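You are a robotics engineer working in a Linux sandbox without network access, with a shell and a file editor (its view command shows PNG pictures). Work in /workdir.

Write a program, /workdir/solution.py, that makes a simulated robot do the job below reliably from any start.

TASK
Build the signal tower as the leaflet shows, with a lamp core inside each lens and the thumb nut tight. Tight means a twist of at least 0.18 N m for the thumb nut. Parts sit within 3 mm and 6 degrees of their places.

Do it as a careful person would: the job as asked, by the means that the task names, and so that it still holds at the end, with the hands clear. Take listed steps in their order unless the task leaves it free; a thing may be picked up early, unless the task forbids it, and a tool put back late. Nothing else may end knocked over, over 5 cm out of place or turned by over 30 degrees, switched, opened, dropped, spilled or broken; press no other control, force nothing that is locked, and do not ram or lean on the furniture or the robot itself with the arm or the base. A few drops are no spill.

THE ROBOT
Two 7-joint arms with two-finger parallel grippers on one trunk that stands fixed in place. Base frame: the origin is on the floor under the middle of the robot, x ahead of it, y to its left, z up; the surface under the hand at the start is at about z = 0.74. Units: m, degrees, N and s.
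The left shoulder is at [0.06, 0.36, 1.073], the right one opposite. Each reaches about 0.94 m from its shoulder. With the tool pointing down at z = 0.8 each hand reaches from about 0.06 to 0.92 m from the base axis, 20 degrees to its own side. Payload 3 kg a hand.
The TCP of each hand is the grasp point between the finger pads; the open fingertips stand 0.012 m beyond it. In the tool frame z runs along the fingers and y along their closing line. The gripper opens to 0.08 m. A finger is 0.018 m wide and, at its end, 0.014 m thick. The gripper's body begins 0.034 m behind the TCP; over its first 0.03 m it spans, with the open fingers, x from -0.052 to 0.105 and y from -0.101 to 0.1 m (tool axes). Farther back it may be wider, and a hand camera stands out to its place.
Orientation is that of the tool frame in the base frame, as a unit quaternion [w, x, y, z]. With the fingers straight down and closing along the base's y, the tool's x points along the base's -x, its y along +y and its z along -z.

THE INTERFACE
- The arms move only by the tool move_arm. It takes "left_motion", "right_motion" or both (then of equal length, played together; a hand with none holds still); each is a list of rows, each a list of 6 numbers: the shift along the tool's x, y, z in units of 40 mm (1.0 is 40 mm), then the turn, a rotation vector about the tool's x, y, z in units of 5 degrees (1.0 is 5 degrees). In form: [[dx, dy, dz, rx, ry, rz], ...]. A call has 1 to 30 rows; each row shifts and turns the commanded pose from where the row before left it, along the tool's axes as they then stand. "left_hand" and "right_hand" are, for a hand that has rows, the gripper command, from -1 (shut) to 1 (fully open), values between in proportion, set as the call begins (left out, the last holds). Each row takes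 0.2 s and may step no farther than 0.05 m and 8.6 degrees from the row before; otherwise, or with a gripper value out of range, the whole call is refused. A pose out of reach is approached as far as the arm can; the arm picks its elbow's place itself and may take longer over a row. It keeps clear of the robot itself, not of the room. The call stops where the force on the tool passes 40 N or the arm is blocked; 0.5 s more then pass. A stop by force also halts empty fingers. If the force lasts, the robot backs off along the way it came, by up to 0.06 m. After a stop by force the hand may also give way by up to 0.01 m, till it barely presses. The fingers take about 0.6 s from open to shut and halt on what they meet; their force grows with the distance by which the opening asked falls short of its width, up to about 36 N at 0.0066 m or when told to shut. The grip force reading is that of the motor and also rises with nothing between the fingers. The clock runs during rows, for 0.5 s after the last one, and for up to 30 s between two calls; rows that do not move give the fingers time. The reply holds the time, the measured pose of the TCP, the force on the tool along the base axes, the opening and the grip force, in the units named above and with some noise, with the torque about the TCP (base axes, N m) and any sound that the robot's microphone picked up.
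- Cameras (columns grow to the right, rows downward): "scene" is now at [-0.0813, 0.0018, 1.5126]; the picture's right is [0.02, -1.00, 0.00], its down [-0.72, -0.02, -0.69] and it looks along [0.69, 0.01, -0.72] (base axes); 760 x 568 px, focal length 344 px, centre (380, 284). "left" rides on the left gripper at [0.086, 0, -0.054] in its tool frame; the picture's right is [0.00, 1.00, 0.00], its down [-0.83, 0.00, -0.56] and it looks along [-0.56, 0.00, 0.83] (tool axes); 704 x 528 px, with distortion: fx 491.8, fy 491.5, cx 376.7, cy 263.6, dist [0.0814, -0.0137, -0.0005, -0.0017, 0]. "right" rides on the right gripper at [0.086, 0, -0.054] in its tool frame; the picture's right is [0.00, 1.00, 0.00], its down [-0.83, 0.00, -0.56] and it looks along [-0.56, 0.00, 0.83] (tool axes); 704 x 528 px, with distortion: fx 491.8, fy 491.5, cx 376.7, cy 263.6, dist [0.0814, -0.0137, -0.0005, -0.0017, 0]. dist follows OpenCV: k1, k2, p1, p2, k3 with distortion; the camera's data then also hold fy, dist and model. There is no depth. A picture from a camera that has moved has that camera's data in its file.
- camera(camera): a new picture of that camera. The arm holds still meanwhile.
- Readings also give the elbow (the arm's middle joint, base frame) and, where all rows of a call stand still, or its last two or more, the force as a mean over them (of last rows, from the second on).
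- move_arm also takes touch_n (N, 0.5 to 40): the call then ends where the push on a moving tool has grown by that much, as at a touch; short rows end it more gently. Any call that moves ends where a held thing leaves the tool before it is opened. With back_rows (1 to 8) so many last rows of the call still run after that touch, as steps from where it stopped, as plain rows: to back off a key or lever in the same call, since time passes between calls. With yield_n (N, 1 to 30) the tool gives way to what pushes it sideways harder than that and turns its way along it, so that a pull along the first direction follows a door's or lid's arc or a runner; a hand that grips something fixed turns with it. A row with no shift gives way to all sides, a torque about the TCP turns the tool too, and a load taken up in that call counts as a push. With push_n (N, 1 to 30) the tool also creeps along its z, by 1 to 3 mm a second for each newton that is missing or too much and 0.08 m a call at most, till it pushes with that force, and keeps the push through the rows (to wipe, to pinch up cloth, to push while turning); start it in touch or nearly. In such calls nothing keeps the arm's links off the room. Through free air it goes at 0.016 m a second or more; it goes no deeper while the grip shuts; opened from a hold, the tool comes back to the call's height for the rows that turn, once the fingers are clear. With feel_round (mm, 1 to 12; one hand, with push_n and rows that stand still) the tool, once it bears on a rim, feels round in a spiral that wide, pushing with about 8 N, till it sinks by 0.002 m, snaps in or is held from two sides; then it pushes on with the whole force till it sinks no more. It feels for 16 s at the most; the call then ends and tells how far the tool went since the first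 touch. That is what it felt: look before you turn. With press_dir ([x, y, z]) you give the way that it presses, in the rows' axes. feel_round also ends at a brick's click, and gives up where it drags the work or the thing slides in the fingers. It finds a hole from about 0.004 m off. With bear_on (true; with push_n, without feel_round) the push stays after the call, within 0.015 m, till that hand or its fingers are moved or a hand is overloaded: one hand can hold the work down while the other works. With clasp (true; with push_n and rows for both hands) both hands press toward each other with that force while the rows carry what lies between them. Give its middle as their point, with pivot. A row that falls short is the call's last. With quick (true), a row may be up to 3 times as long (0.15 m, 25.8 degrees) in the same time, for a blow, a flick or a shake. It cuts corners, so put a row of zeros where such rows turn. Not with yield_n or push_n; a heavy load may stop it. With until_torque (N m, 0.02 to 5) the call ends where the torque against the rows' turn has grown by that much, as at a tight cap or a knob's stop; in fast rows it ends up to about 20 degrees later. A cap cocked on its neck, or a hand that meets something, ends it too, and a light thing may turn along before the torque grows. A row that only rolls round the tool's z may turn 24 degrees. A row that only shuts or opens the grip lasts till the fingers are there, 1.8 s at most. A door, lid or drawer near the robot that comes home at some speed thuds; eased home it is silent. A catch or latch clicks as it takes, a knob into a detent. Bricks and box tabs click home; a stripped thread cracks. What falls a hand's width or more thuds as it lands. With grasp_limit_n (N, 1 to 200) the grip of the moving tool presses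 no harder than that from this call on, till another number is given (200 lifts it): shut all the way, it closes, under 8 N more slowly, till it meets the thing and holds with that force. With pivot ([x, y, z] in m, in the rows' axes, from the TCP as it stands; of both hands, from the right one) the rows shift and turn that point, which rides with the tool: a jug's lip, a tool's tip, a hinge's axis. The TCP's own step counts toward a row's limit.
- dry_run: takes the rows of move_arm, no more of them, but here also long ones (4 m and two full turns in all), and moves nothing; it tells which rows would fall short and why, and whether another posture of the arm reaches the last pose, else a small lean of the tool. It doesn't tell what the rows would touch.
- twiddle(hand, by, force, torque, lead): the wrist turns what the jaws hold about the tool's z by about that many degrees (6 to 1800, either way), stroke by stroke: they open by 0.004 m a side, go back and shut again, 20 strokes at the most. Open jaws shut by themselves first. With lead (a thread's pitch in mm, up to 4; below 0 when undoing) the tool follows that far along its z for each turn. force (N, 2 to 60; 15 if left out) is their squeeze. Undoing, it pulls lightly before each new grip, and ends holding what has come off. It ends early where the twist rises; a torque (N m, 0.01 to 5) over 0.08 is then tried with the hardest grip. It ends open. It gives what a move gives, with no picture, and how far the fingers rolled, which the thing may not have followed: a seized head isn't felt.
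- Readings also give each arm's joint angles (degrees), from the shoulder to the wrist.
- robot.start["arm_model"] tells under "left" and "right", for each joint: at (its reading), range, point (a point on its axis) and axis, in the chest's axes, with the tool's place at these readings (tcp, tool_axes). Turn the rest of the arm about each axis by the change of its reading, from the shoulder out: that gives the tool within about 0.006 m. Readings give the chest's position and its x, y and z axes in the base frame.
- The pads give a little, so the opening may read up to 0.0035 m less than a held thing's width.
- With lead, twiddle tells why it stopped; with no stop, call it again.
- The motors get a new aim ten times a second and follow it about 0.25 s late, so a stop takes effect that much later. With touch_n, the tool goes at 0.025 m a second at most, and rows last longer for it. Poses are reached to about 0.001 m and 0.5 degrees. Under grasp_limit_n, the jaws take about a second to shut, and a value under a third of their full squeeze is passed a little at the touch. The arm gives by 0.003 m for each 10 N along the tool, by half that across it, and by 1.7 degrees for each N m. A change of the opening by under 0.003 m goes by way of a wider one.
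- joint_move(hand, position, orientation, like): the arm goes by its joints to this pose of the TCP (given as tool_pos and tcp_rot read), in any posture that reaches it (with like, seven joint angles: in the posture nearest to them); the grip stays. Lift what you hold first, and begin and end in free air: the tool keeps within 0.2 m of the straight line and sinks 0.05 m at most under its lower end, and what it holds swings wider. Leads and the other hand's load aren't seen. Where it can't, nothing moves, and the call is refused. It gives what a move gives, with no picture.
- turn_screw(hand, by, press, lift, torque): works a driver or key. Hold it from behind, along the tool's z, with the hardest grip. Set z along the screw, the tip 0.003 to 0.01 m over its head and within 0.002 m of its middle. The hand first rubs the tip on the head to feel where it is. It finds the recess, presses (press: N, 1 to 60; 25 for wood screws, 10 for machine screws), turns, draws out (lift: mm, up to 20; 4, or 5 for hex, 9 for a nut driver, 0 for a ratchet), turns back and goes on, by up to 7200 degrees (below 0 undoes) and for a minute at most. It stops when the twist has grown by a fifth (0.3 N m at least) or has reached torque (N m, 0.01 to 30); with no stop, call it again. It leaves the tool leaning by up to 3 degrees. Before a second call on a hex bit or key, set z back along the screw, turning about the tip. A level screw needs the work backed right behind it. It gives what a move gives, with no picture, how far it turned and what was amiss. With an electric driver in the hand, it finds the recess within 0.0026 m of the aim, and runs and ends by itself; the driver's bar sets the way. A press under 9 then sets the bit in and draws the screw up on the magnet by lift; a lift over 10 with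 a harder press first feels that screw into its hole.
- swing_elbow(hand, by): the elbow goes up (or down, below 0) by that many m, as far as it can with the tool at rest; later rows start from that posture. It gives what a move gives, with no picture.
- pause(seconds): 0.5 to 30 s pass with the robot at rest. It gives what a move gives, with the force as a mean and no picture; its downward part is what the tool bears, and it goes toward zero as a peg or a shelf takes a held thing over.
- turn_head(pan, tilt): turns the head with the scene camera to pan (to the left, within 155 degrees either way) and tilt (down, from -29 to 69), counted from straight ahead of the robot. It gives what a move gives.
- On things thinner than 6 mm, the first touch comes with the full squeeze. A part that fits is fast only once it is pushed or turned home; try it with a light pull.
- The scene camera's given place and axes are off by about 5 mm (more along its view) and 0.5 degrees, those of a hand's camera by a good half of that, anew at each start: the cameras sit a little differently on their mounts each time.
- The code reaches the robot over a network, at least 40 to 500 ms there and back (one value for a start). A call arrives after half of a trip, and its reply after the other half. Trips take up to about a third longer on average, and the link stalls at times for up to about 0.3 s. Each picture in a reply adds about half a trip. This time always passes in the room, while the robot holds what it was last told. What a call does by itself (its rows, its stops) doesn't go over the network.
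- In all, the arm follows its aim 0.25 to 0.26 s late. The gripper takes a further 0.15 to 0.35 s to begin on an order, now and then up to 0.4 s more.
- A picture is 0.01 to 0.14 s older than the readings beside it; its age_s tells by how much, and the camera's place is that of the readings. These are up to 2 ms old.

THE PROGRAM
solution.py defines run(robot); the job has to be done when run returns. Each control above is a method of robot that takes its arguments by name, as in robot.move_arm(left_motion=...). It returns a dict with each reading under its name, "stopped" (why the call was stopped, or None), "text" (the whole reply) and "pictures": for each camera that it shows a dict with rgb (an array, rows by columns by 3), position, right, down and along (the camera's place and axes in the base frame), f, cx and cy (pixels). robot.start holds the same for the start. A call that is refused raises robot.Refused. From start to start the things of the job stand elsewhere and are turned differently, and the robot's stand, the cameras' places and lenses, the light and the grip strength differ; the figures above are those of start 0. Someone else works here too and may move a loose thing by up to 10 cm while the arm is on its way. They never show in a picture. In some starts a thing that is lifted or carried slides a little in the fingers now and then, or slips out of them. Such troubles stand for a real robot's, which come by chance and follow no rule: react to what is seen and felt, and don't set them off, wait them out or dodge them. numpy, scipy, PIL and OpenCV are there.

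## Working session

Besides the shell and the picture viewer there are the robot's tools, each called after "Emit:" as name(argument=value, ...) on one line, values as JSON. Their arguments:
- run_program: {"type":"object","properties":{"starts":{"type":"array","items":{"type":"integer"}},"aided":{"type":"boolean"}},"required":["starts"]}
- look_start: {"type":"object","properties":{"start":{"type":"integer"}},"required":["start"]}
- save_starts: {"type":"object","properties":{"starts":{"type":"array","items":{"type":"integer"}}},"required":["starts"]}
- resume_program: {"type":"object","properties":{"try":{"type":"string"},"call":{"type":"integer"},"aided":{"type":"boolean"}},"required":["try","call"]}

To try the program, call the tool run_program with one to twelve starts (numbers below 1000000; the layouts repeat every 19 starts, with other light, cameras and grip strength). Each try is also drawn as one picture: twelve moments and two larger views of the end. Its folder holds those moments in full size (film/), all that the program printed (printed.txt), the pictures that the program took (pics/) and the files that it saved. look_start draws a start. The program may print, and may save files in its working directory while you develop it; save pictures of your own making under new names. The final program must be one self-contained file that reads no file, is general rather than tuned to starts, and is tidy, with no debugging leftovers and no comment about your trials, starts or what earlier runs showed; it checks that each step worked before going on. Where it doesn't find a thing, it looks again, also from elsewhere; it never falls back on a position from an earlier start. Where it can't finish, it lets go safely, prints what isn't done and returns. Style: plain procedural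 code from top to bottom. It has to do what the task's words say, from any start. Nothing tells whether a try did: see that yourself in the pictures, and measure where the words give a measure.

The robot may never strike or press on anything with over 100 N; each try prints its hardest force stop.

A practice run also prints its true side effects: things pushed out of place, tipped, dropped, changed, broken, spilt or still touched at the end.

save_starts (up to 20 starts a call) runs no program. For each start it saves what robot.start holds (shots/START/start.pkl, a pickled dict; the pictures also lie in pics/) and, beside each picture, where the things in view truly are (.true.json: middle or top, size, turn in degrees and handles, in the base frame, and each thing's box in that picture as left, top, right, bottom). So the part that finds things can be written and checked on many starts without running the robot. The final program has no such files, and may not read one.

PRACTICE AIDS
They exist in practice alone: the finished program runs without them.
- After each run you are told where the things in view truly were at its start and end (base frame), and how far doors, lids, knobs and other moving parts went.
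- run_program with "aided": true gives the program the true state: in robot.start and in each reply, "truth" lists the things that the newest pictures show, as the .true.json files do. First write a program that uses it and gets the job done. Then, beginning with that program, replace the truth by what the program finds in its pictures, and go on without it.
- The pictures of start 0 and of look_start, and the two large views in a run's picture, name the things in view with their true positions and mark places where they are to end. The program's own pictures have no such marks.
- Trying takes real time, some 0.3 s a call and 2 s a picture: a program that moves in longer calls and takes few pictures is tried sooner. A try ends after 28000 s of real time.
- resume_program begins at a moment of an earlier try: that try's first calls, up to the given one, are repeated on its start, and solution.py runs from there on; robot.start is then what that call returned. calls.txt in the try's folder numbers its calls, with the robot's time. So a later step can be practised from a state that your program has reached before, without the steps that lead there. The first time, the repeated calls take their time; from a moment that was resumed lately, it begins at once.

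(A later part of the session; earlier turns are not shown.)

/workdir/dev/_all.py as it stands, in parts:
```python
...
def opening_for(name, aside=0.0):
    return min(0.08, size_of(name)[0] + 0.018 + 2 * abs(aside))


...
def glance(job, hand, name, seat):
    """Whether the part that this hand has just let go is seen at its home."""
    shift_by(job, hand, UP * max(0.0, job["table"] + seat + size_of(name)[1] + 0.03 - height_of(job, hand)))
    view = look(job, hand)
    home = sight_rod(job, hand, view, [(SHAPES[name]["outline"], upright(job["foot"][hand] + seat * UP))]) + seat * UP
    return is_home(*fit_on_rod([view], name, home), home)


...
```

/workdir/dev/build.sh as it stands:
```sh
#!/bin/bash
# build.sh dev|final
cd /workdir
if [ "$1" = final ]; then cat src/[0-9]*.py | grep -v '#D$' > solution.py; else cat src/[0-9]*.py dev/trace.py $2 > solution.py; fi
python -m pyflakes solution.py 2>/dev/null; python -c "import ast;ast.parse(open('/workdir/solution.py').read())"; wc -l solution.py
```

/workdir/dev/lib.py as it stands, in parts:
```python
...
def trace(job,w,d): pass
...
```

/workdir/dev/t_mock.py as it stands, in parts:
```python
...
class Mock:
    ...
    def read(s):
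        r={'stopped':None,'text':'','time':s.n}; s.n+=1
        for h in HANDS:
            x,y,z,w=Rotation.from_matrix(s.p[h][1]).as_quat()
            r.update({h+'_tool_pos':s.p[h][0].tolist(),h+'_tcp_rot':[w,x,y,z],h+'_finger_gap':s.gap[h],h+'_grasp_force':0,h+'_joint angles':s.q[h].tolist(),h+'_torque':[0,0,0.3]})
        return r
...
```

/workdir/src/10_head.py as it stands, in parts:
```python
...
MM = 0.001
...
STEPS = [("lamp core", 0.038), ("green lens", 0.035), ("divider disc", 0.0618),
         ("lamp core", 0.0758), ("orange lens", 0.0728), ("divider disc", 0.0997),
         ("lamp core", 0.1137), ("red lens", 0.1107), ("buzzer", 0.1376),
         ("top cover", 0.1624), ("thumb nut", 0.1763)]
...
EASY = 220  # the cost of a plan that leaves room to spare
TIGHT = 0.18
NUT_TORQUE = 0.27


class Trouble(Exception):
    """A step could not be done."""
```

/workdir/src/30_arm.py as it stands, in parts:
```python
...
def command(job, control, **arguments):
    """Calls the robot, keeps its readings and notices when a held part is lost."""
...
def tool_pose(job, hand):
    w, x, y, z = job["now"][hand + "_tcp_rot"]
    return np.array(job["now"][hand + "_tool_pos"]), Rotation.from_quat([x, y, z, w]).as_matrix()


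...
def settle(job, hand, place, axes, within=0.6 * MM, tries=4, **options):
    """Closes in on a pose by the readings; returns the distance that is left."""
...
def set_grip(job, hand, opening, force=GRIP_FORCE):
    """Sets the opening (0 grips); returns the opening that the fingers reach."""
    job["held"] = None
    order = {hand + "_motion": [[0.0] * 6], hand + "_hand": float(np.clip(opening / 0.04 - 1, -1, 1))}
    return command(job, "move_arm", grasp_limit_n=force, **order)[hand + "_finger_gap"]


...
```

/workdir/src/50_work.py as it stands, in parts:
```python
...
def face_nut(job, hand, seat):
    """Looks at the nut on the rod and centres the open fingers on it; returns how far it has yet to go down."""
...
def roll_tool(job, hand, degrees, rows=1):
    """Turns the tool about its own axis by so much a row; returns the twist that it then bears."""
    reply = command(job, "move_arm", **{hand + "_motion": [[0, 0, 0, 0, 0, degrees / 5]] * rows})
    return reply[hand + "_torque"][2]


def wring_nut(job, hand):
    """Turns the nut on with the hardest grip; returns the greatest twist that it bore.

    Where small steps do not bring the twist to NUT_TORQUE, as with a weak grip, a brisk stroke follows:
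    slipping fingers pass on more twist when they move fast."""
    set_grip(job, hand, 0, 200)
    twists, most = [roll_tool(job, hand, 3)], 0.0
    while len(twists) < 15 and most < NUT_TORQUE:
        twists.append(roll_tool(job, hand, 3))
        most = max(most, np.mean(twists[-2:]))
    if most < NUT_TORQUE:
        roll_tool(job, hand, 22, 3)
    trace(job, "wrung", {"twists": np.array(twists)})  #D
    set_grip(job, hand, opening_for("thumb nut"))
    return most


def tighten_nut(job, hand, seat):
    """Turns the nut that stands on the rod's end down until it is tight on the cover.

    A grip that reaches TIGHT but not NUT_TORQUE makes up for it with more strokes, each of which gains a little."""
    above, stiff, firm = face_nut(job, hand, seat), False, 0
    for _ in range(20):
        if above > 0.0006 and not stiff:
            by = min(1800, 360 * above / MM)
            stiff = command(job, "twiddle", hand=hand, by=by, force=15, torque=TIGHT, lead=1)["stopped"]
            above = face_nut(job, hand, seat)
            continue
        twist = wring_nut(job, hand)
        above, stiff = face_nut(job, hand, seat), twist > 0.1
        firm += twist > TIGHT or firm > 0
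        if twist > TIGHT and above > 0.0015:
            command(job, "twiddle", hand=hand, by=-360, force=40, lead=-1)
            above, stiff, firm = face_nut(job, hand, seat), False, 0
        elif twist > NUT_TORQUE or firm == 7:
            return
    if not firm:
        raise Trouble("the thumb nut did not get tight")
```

```bash
cd /workdir && cp -r src /tmp/src_028 && python - <<'EOF'
p='src/50_work.py'; s=open(p).read()
i=s.index('def wring_nut(job, hand):')
s=s[:i]+'''def wring_nut(job, hand):
    """Turns the nut on in small steps with a firm grip; returns the greatest twist that it bore."""
    set_grip(job, hand, 0, NUT_GRIP)
    twists, most = [roll_tool(job, hand, 3)], 0.0
    while len(twists) < 36 and most < NUT_TORQUE:
        twists.append(roll_tool(job, hand, 3))
        most = max(most, np.mean(twists[-2:]))
    trace(job, "wrung", {"twists": np.array(twists), "grip": job["now"][hand + "_grasp_force"]})  #D
    set_grip(job, hand, opening_for("thumb nut"))
    return most


def bed_down(job, hand):
    """Keeps a twist on the nut in slow strokes, so that it follows the stack as that settles under it."""
    pose = tool_pose(job, hand)
    for _ in range(BEDDING_STROKES):
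        set_grip(job, hand, 0, NUT_GRIP)
        for _ in range(5):
            roll_tool(job, hand, 1, 28)
        set_grip(job, hand, opening_for("thumb nut"))
        roll_tool(job, hand, -20, 7)
        settle(job, hand, *pose, 0.001, 2)


def tighten_nut(job, hand, seat):
    """Turns the nut that stands on the rod's end down until it is tight on the cover, and still so once bedded."""
    above, stiff, bedded = face_nut(job, hand, seat), False, False
    for _ in range(20):
        if above > 0.0006 and not stiff:
            by = min(1800, 360 * above / MM)
            stiff = command(job, "twiddle", hand=hand, by=by, force=15, torque=TIGHT, lead=1)["stopped"]
            above = face_nut(job, hand, seat)
            continue
        twist = wring_nut(job, hand)
        above, stiff = face_nut(job, hand, seat), twist > 0.1
        if twist > TIGHT and above > 0.0015:
            command(job, "twiddle", hand=hand, by=-360, force=40, lead=-1)
            above, stiff, bedded = face_nut(job, hand, seat), False, False
        elif twist > TIGHT and bedded:
            print("The thumb nut bears a twist of %.2f N m." % twist)
            return
        elif twist > TIGHT:
            bed_down(job, hand)
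            bedded = True
    raise Trouble("the thumb nut did not get tight")
'''
open(p,'w').write(s)
p='src/10_head.py'; s=open(p).read()
s=s.replace('''TIGHT = 0.18
NUT_TORQUE = 0.27
''','''TIGHT = 0.18  # N m
NUT_TORQUE = 0.24  # the twist aimed for; a weak grip slips before it
NUT_GRIP = 28.0  # N; slips well before the thread would suffer
BEDDING_STROKES = 16
''')
open(p,'w').write(s)
EOF
cat dev/resume.py; grep -n "def settle" -A22 src/30_arm.py; grep -n "def follow" -A16 src/30_arm.py; ls runs/044_start3007/*.pkl | tail -2; diff <(cat /tmp/src_028/*.py) <(cat src/*.py) | head -20
```

```text
# resume.py RUN STEP [extra.py]  -> builds solution.py that continues at that step; prints the call number
import sys,base64,zlib,re,subprocess
run,step=sys.argv[1],int(sys.argv[2])
blob=base64.b64encode(zlib.compress(open(f'/workdir/runs/{run}/job{step:02d}.pkl','rb').read())).decode()
extra=open(sys.argv[3]).read() if len(sys.argv)>3 else 'def resumed(job):\n    finish(job); print(" "*2100)\n'
open('/tmp/res.py','w').write(f'''
def run(robot):
    import pickle, zlib, base64
    job = new_job(robot); job.update(pickle.loads(zlib.decompress(base64.b64decode("{blob}"))))
    resumed(job)
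'''+extra)
subprocess.run(['/workdir/dev/build.sh','dev','/tmp/res.py'])
L=open(f'/workdir/runs/{run}/printed.txt').read().split('===== step %d '%step)[0].strip().split('\n')
print(L[-3:]); t=float(L[-1].split()[0])
for l in open(f'/workdir/runs/{run}/calls.txt'):
    w=l.split()
    if w and w[0].isdigit() and t-1<float(w[1])<t+6: print(l.strip())
248:def settle(job, hand, place, axes, within=0.6 * MM, tries=4, **options):
249-    """Closes in on a pose by the readings; returns the distance that is left."""
250-    for attempt in range(tries + 1):
251-        at, now = tool_pose(job, hand)
252-        left = np.linalg.norm((place - at) * [1, 1, 0.5])
253-        askew = np.degrees(Rotation.from_matrix(axes @ now.T).magnitude()) > 0.5
254-        if (left < within and not askew) or attempt == tries:
255-            trace(job, "settled", {"tries": attempt, "left": (place - at) / MM})  #D
256-            return left
257-        aim = at + (place - at) * (1.0 if left > 0.002 else 0.8), axes if askew else now
258-        if not follow(job, hand, [aim], 0.02, **options):
259-            raise Trouble("the %s hand met something" % hand)
260-
261-
262-def set_grip(job, hand, opening, force=GRIP_FORCE):
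263-    """Sets the opening (0 grips); returns the opening that the fingers reach."""
264-    job["held"] = None
265-    order = {hand + "_motion": [[0.0] * 6], hand + "_hand": float(np.clip(opening / 0.04 - 1, -1, 1))}
266-    return command(job, "move_arm", grasp_limit_n=force, **order)[hand + "_finger_gap"]
267-
268-
269-def safe_level(job):
270-    return job["table"] + ROD_TOP + 0.05
231:def follow(job, hand, poses, step=0.04, opening=None, **options):
232-    """Moves the tool through the poses and lets it come to rest; returns whether nothing stopped it."""
233-    path = [tool_pose(job, hand)] + list(poses)
234-    rows = [row for start, end in zip(path, path[1:]) for row in rows_between(start, end, step)] + [[0.0] * 6]
235-    if opening is not None:
236-        options[hand + "_hand"] = float(np.clip(opening / 0.04 - 1, -1, 1))
237-    for first in range(0, len(rows), 30):
238-        if command(job, "move_arm", **{hand + "_motion": rows[first:first + 30]}, **options)["stopped"]:
239-            return False
240-    return True
241-
242-
243-def shift_by(job, hand, shift, **options):
244-    place, axes = tool_pose(job, hand)
245-    return follow(job, hand, [(place + shift, axes)], **options)
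246-
247-
runs/044_start3007/job09.pkl
runs/044_start3007/job10.pkl
67,68c67,70
< TIGHT = 0.18
< NUT_TORQUE = 0.27
---
> TIGHT = 0.18  # N m
> NUT_TORQUE = 0.24  # the twist aimed for; a weak grip slips before it
> NUT_GRIP = 28.0  # N; slips well before the thread would suffer
> BEDDING_STROKES = 16
1607,1611c1609,1610
<     """Turns the nut on with the hardest grip; returns the greatest twist that it bore.
< 
<     Where small steps do not bring the twist to NUT_TORQUE, as with a weak grip, a brisk stroke follows:
<     slipping fingers pass on more twist when they move fast."""
<     set_grip(job, hand, 0, 200)
---
>     """Turns the nut on in small steps with a firm grip; returns the greatest twist that it bore."""
>     set_grip(job, hand, 0, NUT_GRIP)
1613c1612
<     while len(twists) < 15 and most < NUT_TORQUE:
---
```

```bash
cd /workdir && sed -i 's/NUT_GRIP = 28.0  # .*/NUT_GRIP = 28.0  # N; the fingers then slip at about 0.4 N m, which spares the thread/' src/10_head.py && cat > /tmp/x_bed.py <<'EOF'
BEDDING_STROKES = 1
def resumed(job):
    job["out"] = {"left"}
    face_nut(job, "left", STEPS[10][1])
    for f in 200, 28, 20:
        set_grip(job, "left", 0, f)
        a = job["now"]["left_grasp_force"]
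        print("@@ grip", f, a, command(job, "pause", seconds=0.5)["left_grasp_force"])
        set_grip(job, "left", 0.043)
    tighten_nut(job, "left", STEPS[10][1])
    print("@@ glance", glance(job, "left", "thumb nut", STEPS[10][1]))
    print(" " * 2100)
EOF
python dev/resume.py 044_start3007 10 /tmp/x_bed.py | head -1
```

```text
1822 solution.py
Exception ignored on flushing sys.stdout:
BrokenPipeError: [Errno 32] Broken pipe
```

Emit:
resume_program(try="028_start3007", call=446, aided=true)

```text
start 3007: the program ran to its end; ended at 1212 s after 96 calls; force stops 0; side effects: none; picture: runs/046_start3007/film.png
truly, at the start (base frame, m): lamp core middle [0.611, -0.039, 0.752], turned -33.0 degrees; green lens middle [0.69, -0.055, 0.755], turned -58.0 degrees; divider disc middle [0.524, -0.178, 0.747], turned 27.0 degrees; lamp core middle [0.729, 0.046, 0.752], turned -65.0 degrees; orange lens middle [0.521, 0.232, 0.755], turned -13.0 degrees; divider disc middle [0.522, 0.065, 0.747], turned 61.0 degrees; lamp core middle [0.709, 0.184, 0.752], turned -116.0 degrees; red lens middle [0.612, -0.262, 0.755], turned -39.0 degrees; buzzer middle [0.638, -0.146, 0.752], turned -88.0 degrees; top cover middle [0.874, 0.285, 0.747], turned -106.0 degrees; thumb nut middle [0.68, 0.117, 0.748], turned 69.0 degrees; leaflet middle [0.869, 0.025, 0.883], turned -90.0 degrees
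truly, at the end (base frame, m): green lens middle [0.648, 0.025, 0.79], turned -38.0 degrees; divider disc middle [0.648, 0.025, 0.846], turned 41.0 degrees; orange lens middle [0.648, 0.025, 0.828], turned 129.0 degrees; divider disc middle [0.648, 0.025, 0.809], turned 40.0 degrees; red lens middle [0.648, 0.025, 0.865], turned 118.0 degrees; buzzer middle [0.648, 0.025, 0.89], turned -90.0 degrees; top cover middle [0.647, 0.026, 0.909], turned 104.0 degrees; thumb nut middle [0.648, 0.025, 0.924], turned -31.0 degrees; leaflet middle [0.87, 0.023, 0.883], turned -90.0 degrees; grey t-shirt middle [0.515, -0.592, 0.75]; black plug middle [0.683, 0.417, 0.747], turned -90.0 degrees
6, -14, 54, -64]   
1209.5 SETTLED tries=2 left=[-0.029, -0.243, -0.006]
The thumb nut bears a twist of 0.24 N m.
  1210.7 move l n=2 p=[649.2, 24.8, 962.5] hd=78 ln=0.1 gap=42.9 F=[0.0, 0.6, 0.7] T=0.0 q=[11, 30, 22, 94, -13, 58, -64]   
1210.7 ROD shift=[0.058, -0.132, 0.015] points=[69, 0, 0] agree=[0.72, 0.0, 0.0]
1210.7 SEAT score=0.897 off=[-0.302, -0.334, -0.373] tilt=0.292
@@ glance True
```

```bash
cd /workdir && cp /tmp/sol_028_final.py solution.py; grep -v "move l n=1 .*\]   $" runs/046_*/printed.txt | cut -c1-260
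```

```text
1058.3 NUT score=0.729 off=[-0.024, -0.491, 0.056]
  1060.5 move l n=3 p=[647.0, 24.3, 931.1] hd=83 ln=-0.2 gap=42.8 F=[-0.4, 0.4, -0.6] T=0.02 q=[12, 32, 20, 96, -13, 54, -60]   
  1061.8 move l n=2 p=[647.0, 25.5, 931.9] hd=83 ln=-0.2 gap=42.8 F=[0.0, 0.7, 0.4] T=-0.01 q=[12, 32, 20, 96, -13, 54, -60]   
1061.8 SETTLED tries=1 left=[-0.364, -0.032, 0.27]
  1063.9 move l n=1 p=[648.0, 25.4, 932.8] hd=83 ln=-0.2 gap=25.0 F=[7.7, -3.3, -0.2] T=0.05 q=[12, 32, 20, 96, -13, 54, -60] {'grasp_limit_n': 200, 'left_hand': -1.0}  
  1065.3 paus l n=0 p=[648.0, 25.4, 932.8] hd=83 ln=-0.2 gap=25.0 F=[6.5, -2.9, 0.1] T=0.07 q=[12, 32, 20, 96, -13, 54, -60] {'seconds': 0.5}  
@@ grip 200 22.0 22.0
  1067.2 move l n=1 p=[648.1, 25.4, 932.8] hd=83 ln=-0.2 gap=43.0 F=[0.3, -1.3, 0.0] T=0.01 q=[12, 32, 20, 96, -13, 54, -60] {'grasp_limit_n': 20.0, 'left_hand': 0.075}  
  1068.8 move l n=1 p=[648.0, 25.4, 932.7] hd=83 ln=-0.2 gap=25.0 F=[0.3, -0.4, 0.0] T=0.01 q=[12, 32, 20, 96, -13, 54, -60] {'grasp_limit_n': 28, 'left_hand': -1.0}  
  1070.2 paus l n=0 p=[648.0, 25.4, 932.7] hd=83 ln=-0.3 gap=25.0 F=[-1.3, 1.3, 1.5] T=-0.02 q=[12, 32, 20, 96, -13, 54, -60] {'seconds': 0.5}  
@@ grip 28 22.1 22.0
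  1071.5 move l n=1 p=[648.1, 25.4, 932.8] hd=83 ln=-0.2 gap=43.2 F=[0.0, 0.0, -0.2] T=0.02 q=[12, 32, 20, 96, -13, 54, -60] {'grasp_limit_n': 20.0, 'left_hand': 0.075}  
  1073.5 move l n=1 p=[648.0, 25.5, 932.7] hd=83 ln=-0.3 gap=25.1 F=[-1.5, 0.8, 1.3] T=0.01 q=[12, 32, 20, 96, -13, 54, -60] {'grasp_limit_n': 20, 'left_hand': -1.0}  
  1074.9 paus l n=0 p=[648.0, 25.5, 932.7] hd=83 ln=-0.3 gap=25.1 F=[1.0, -1.5, 0.3] T=0.05 q=[12, 32, 20, 96, -13, 54, -60] {'seconds': 0.5}  
@@ grip 20 21.8 22.2
  1076.4 move l n=1 p=[648.0, 25.5, 932.7] hd=83 ln=-0.3 gap=43.0 F=[-0.8, -0.5, -0.3] T=-0.04 q=[12, 32, 20, 96, -13, 54, -60] {'grasp_limit_n': 20.0, 'left_hand': 0.075}  
1076.4 NUT score=0.769 off=[-0.121, -0.138, 0.253]
  1078.7 move l n=3 p=[647.3, 25.7, 931.7] hd=83 ln=0.2 gap=43.0 F=[-0.3, 0.3, 0.5] T=0.02 q=[12, 32, 20, 96, -13, 54, -59]   
  1080.0 move l n=2 p=[647.3, 25.8, 931.7] hd=83 ln=0.2 gap=43.0 F=[0.5, -0.1, -0.1] T=0.01 q=[12, 32, 20, 96, -13, 54, -59]   
  1081.3 move l n=2 p=[648.0, 24.4, 931.5] hd=83 ln=0.2 gap=43.0 F=[0.9, -0.7, 0.3] T=0.04 q=[13, 32, 20, 96, -13, 54, -59]   
1081.3 SETTLED tries=2 left=[-0.053, 0.506, 0.505]
  1083.3 move l n=1 p=[647.8, 24.4, 931.7] hd=84 ln=0.2 gap=25.4 F=[-0.8, 0.6, 0.7] T=0.03 q=[13, 32, 20, 96, -13, 54, -59] {'grasp_limit_n': 28.0, 'left_hand': -1.0}  
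1124.6 WRUNG twists=[0.2, 0.16, 0.14, 0.14, 0.05, 0.0, -0.01, 0.13, 0.26, 0.18, 0.22, 0.2, 0.12, 0.07, 0.07, 0.08, 0.02, -0.03, 0.16, 0.18, 0.13, 0.15, 0.18, 0.11, 0.1, 0.09, 0.07, 0.03, 0.07, 0.21, 0.2, 0.16, 0.16, 0.16, 0.05, 0.04] grip=22.4
  1126.8 move l n=1 p=[648.0, 24.4, 931.5] hd=-25 ln=-0.2 gap=43.4 F=[-0.2, 0.3, 0.6] T=-0.02 q=[-2, 37, 38, 95, -27, 57, -160] {'grasp_limit_n': 20.0, 'left_hand': 0.08}  
1126.8 NUT score=0.755 off=[-0.096, 0.395, -0.188]
  1131.5 move l n=15 p=[648.2, 24.4, 933.0] hd=76 ln=0.1 gap=43.4 F=[0.5, 0.7, 0.6] T=-0.04 q=[11, 32, 22, 96, -14, 54, -66]   
1131.5 SETTLED tries=0 left=[-0.378, 0.597, -0.79]
  1133.2 move l n=1 p=[647.9, 24.6, 932.9] hd=76 ln=0.1 gap=25.3 F=[-2.4, 1.2, 0.0] T=0.03 q=[11, 32, 22, 96, -14, 54, -66] {'grasp_limit_n': 28.0, 'left_hand': -1.0}  
  1140.5 move l n=28 p=[647.9, 25.2, 933.1] hd=48 ln=0.0 gap=24.8 F=[-0.8, 0.0, -2.3] T=0.19 q=[7, 33, 26, 96, -17, 55, -92]   
  1147.1 move l n=28 p=[647.8, 25.3, 933.9] hd=20 ln=0.0 gap=24.7 F=[-1.0, 0.3, -2.9] T=0.18 q=[4, 34, 31, 96, -21, 56, -118]   
  1153.5 move l n=28 p=[647.5, 25.4, 934.2] hd=-8 ln=0.2 gap=24.7 F=[0.3, -2.9, 0.4] T=-0.03 q=[0, 36, 36, 96, -24, 56, -144]   
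  1160.8 move l n=28 p=[647.5, 25.6, 934.2] hd=-36 ln=0.3 gap=24.9 F=[-1.0, -0.9, 1.6] T=-0.04 q=[-4, 38, 40, 96, -28, 57, -170]   
  1167.3 move l n=28 p=[648.0, 25.2, 933.6] hd=-64 ln=0.4 gap=25.6 F=[-0.5, -1.1, 2.7] T=0.12 q=[-8, 40, 45, 95, -32, 58, -196]   
  1168.7 move l n=1 p=[647.8, 24.7, 933.1] hd=-64 ln=0.4 gap=43.3 F=[0.5, 0.3, 0.5] T=0.0 q=[-7, 40, 45, 95, -32, 58, -196] {'grasp_limit_n': 20.0, 'left_hand': 0.08}  
  1170.9 move l n=7 p=[648.3, 23.7, 933.8] hd=76 ln=-0.4 gap=43.3 F=[-0.3, 0.4, 0.5] T=0.0 q=[11, 32, 22, 96, -14, 54, -66]   
  1172.2 move l n=2 p=[649.2, 25.8, 932.6] hd=75 ln=0.6 gap=43.3 F=[0.0, 0.4, 0.8] T=0.0 q=[12, 32, 21, 96, -15, 54, -66]   
  1173.5 move l n=2 p=[647.0, 24.1, 932.9] hd=76 ln=0.0 gap=43.3 F=[0.5, -0.6, 0.2] T=0.02 q=[12, 33, 22, 96, -14, 55, -66]   
1173.5 SETTLED tries=2 left=[1.2, 0.3, 0.1]
  1175.2 move l n=1 p=[647.6, 24.0, 933.0] hd=76 ln=0.1 gap=24.6 F=[0.6, -0.3, 0.0] T=0.0 q=[12, 33, 22, 96, -14, 55, -66] {'grasp_limit_n': 28.0, 'left_hand': -1.0}  
1200.7 WRUNG twists=[0.18, 0.17, 0.11, 0.13, 0.15, 0.06, 0.08, 0.05, -0.04, 0.16, 0.25, 0.18, 0.17, 0.17, 0.14, 0.12, 0.04, 0.07, 0.03, 0.05, 0.24, 0.24] grip=22.0
  1203.0 move l n=1 p=[648.1, 24.1, 932.5] hd=10 ln=-0.6 gap=42.9 F=[-0.1, -0.3, -0.2] T=-0.02 q=[2, 36, 33, 95, -22, 57, -128] {'grasp_limit_n': 20.0, 'left_hand': 0.08}  
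1203.0 NUT score=0.768 off=[-0.469, 0.308, -0.111]
  1206.8 move l n=11 p=[647.3, 26.3, 932.6] hd=79 ln=-0.3 gap=42.9 F=[-0.1, 0.4, 0.3] T=-0.03 q=[11, 32, 21, 97, -14, 53, -64]   
  1208.1 move l n=2 p=[647.4, 25.2, 931.8] hd=78 ln=-0.3 gap=42.9 F=[0.0, -0.2, -0.3] T=-0.01 q=[12, 32, 21, 97, -14, 53, -64]   
  1209.5 move l n=2 p=[647.9, 25.1, 932.0] hd=78 ln=0.1 gap=42.9 F=[0.2, 1.7, 0.4] T=0.02 q=[12, 32, 21, 96, -14, 54, -64]   
1209.5 SETTLED tries=2 left=[-0.029, -0.243, -0.006]
The thumb nut bears a twist of 0.24 N m.
  1210.7 move l n=2 p=[649.2, 24.8, 962.5] hd=78 ln=0.1 gap=42.9 F=[0.0, 0.6, 0.7] T=0.0 q=[11, 30, 22, 94, -13, 58, -64]   
1210.7 ROD shift=[0.058, -0.132, 0.015] points=[69, 0, 0] agree=[0.72, 0.0, 0.0]
1210.7 SEAT score=0.897 off=[-0.302, -0.334, -0.373] tilt=0.292
@@ glance True
                                                                                                                                                                                                                                                                    
```

```bash
cd /workdir && dev/build.sh final && cp solution.py /tmp/sol_047_final.py && cp solution.py dev/sol_047_final.py.bak && md5sum solution.py && grep -n "trace\|blame\|checkpoint\|#D\|open(\|pickle" solution.py; diff /tmp/sol_028_final.py solution.py; awk 'length>120' solution.py | wc -l
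```

```text
1750 solution.py
d874d088ff586e1d11da6bdc2d58e30f  solution.py
762:    return any(hand == other and np.linalg.norm(place - at) < 0.015 and np.trace(axes.T @ turned) > 2.9
67,68c67,70
< TIGHT = 0.18
< NUT_TORQUE = 0.27
---
> TIGHT = 0.18  # N m
> NUT_TORQUE = 0.24  # the twist aimed for; a weak grip slips before it
> NUT_GRIP = 28.0  # N; the fingers then slip at about 0.4 N m, which spares the thread
> BEDDING_STROKES = 16
1590,1594c1592,1593
<     """Turns the nut on with the hardest grip; returns the greatest twist that it bore.
< 
<     Where small steps do not bring the twist to NUT_TORQUE, as with a weak grip, a brisk stroke follows:
<     slipping fingers pass on more twist when they move fast."""
<     set_grip(job, hand, 0, 200)
---
>     """Turns the nut on in small steps with a firm grip; returns the greatest twist that it bore."""
>     set_grip(job, hand, 0, NUT_GRIP)
1596c1595
<     while len(twists) < 15 and most < NUT_TORQUE:
---
>     while len(twists) < 36 and most < NUT_TORQUE:
1599,1600d1597
<     if most < NUT_TORQUE:
<         roll_tool(job, hand, 22, 3)
1605,1606c1602,1611
< def tighten_nut(job, hand, seat):
<     """Turns the nut that stands on the rod's end down until it is tight on the cover.
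---
> def bed_down(job, hand):
>     """Keeps a twist on the nut in slow strokes, so that it follows the stack as that settles under it."""
>     pose = tool_pose(job, hand)
>     for _ in range(BEDDING_STROKES):
>         set_grip(job, hand, 0, NUT_GRIP)
>         for _ in range(5):
>             roll_tool(job, hand, 1, 28)
>         set_grip(job, hand, opening_for("thumb nut"))
>         roll_tool(job, hand, -20, 7)
>         settle(job, hand, *pose, 0.001, 2)
1608,1609c1613,1616
<     A grip that reaches TIGHT but not NUT_TORQUE makes up for it with more strokes, each of which gains a little."""
<     above, stiff, firm = face_nut(job, hand, seat), False, 0
---
> 
> def tighten_nut(job, hand, seat):
>     """Turns the nut that stands on the rod's end down until it is tight on the cover, and still so once bedded."""
>     above, stiff, bedded = face_nut(job, hand, seat), False, False
1618d1624
<         firm += twist > TIGHT or firm > 0
1621,1622c1627,1629
<             above, stiff, firm = face_nut(job, hand, seat), False, 0
<         elif twist > NUT_TORQUE or firm == 7:
---
>             above, stiff, bedded = face_nut(job, hand, seat), False, False
>         elif twist > TIGHT and bedded:
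>             print("The thumb nut bears a twist of %.2f N m." % twist)
1624,1625c1631,1634
<     if not firm:
<         raise Trouble("the thumb nut did not get tight")
---
>         elif twist > TIGHT:
>             bed_down(job, hand)
>             bedded = True
>     raise Trouble("the thumb nut did not get tight")
0
```

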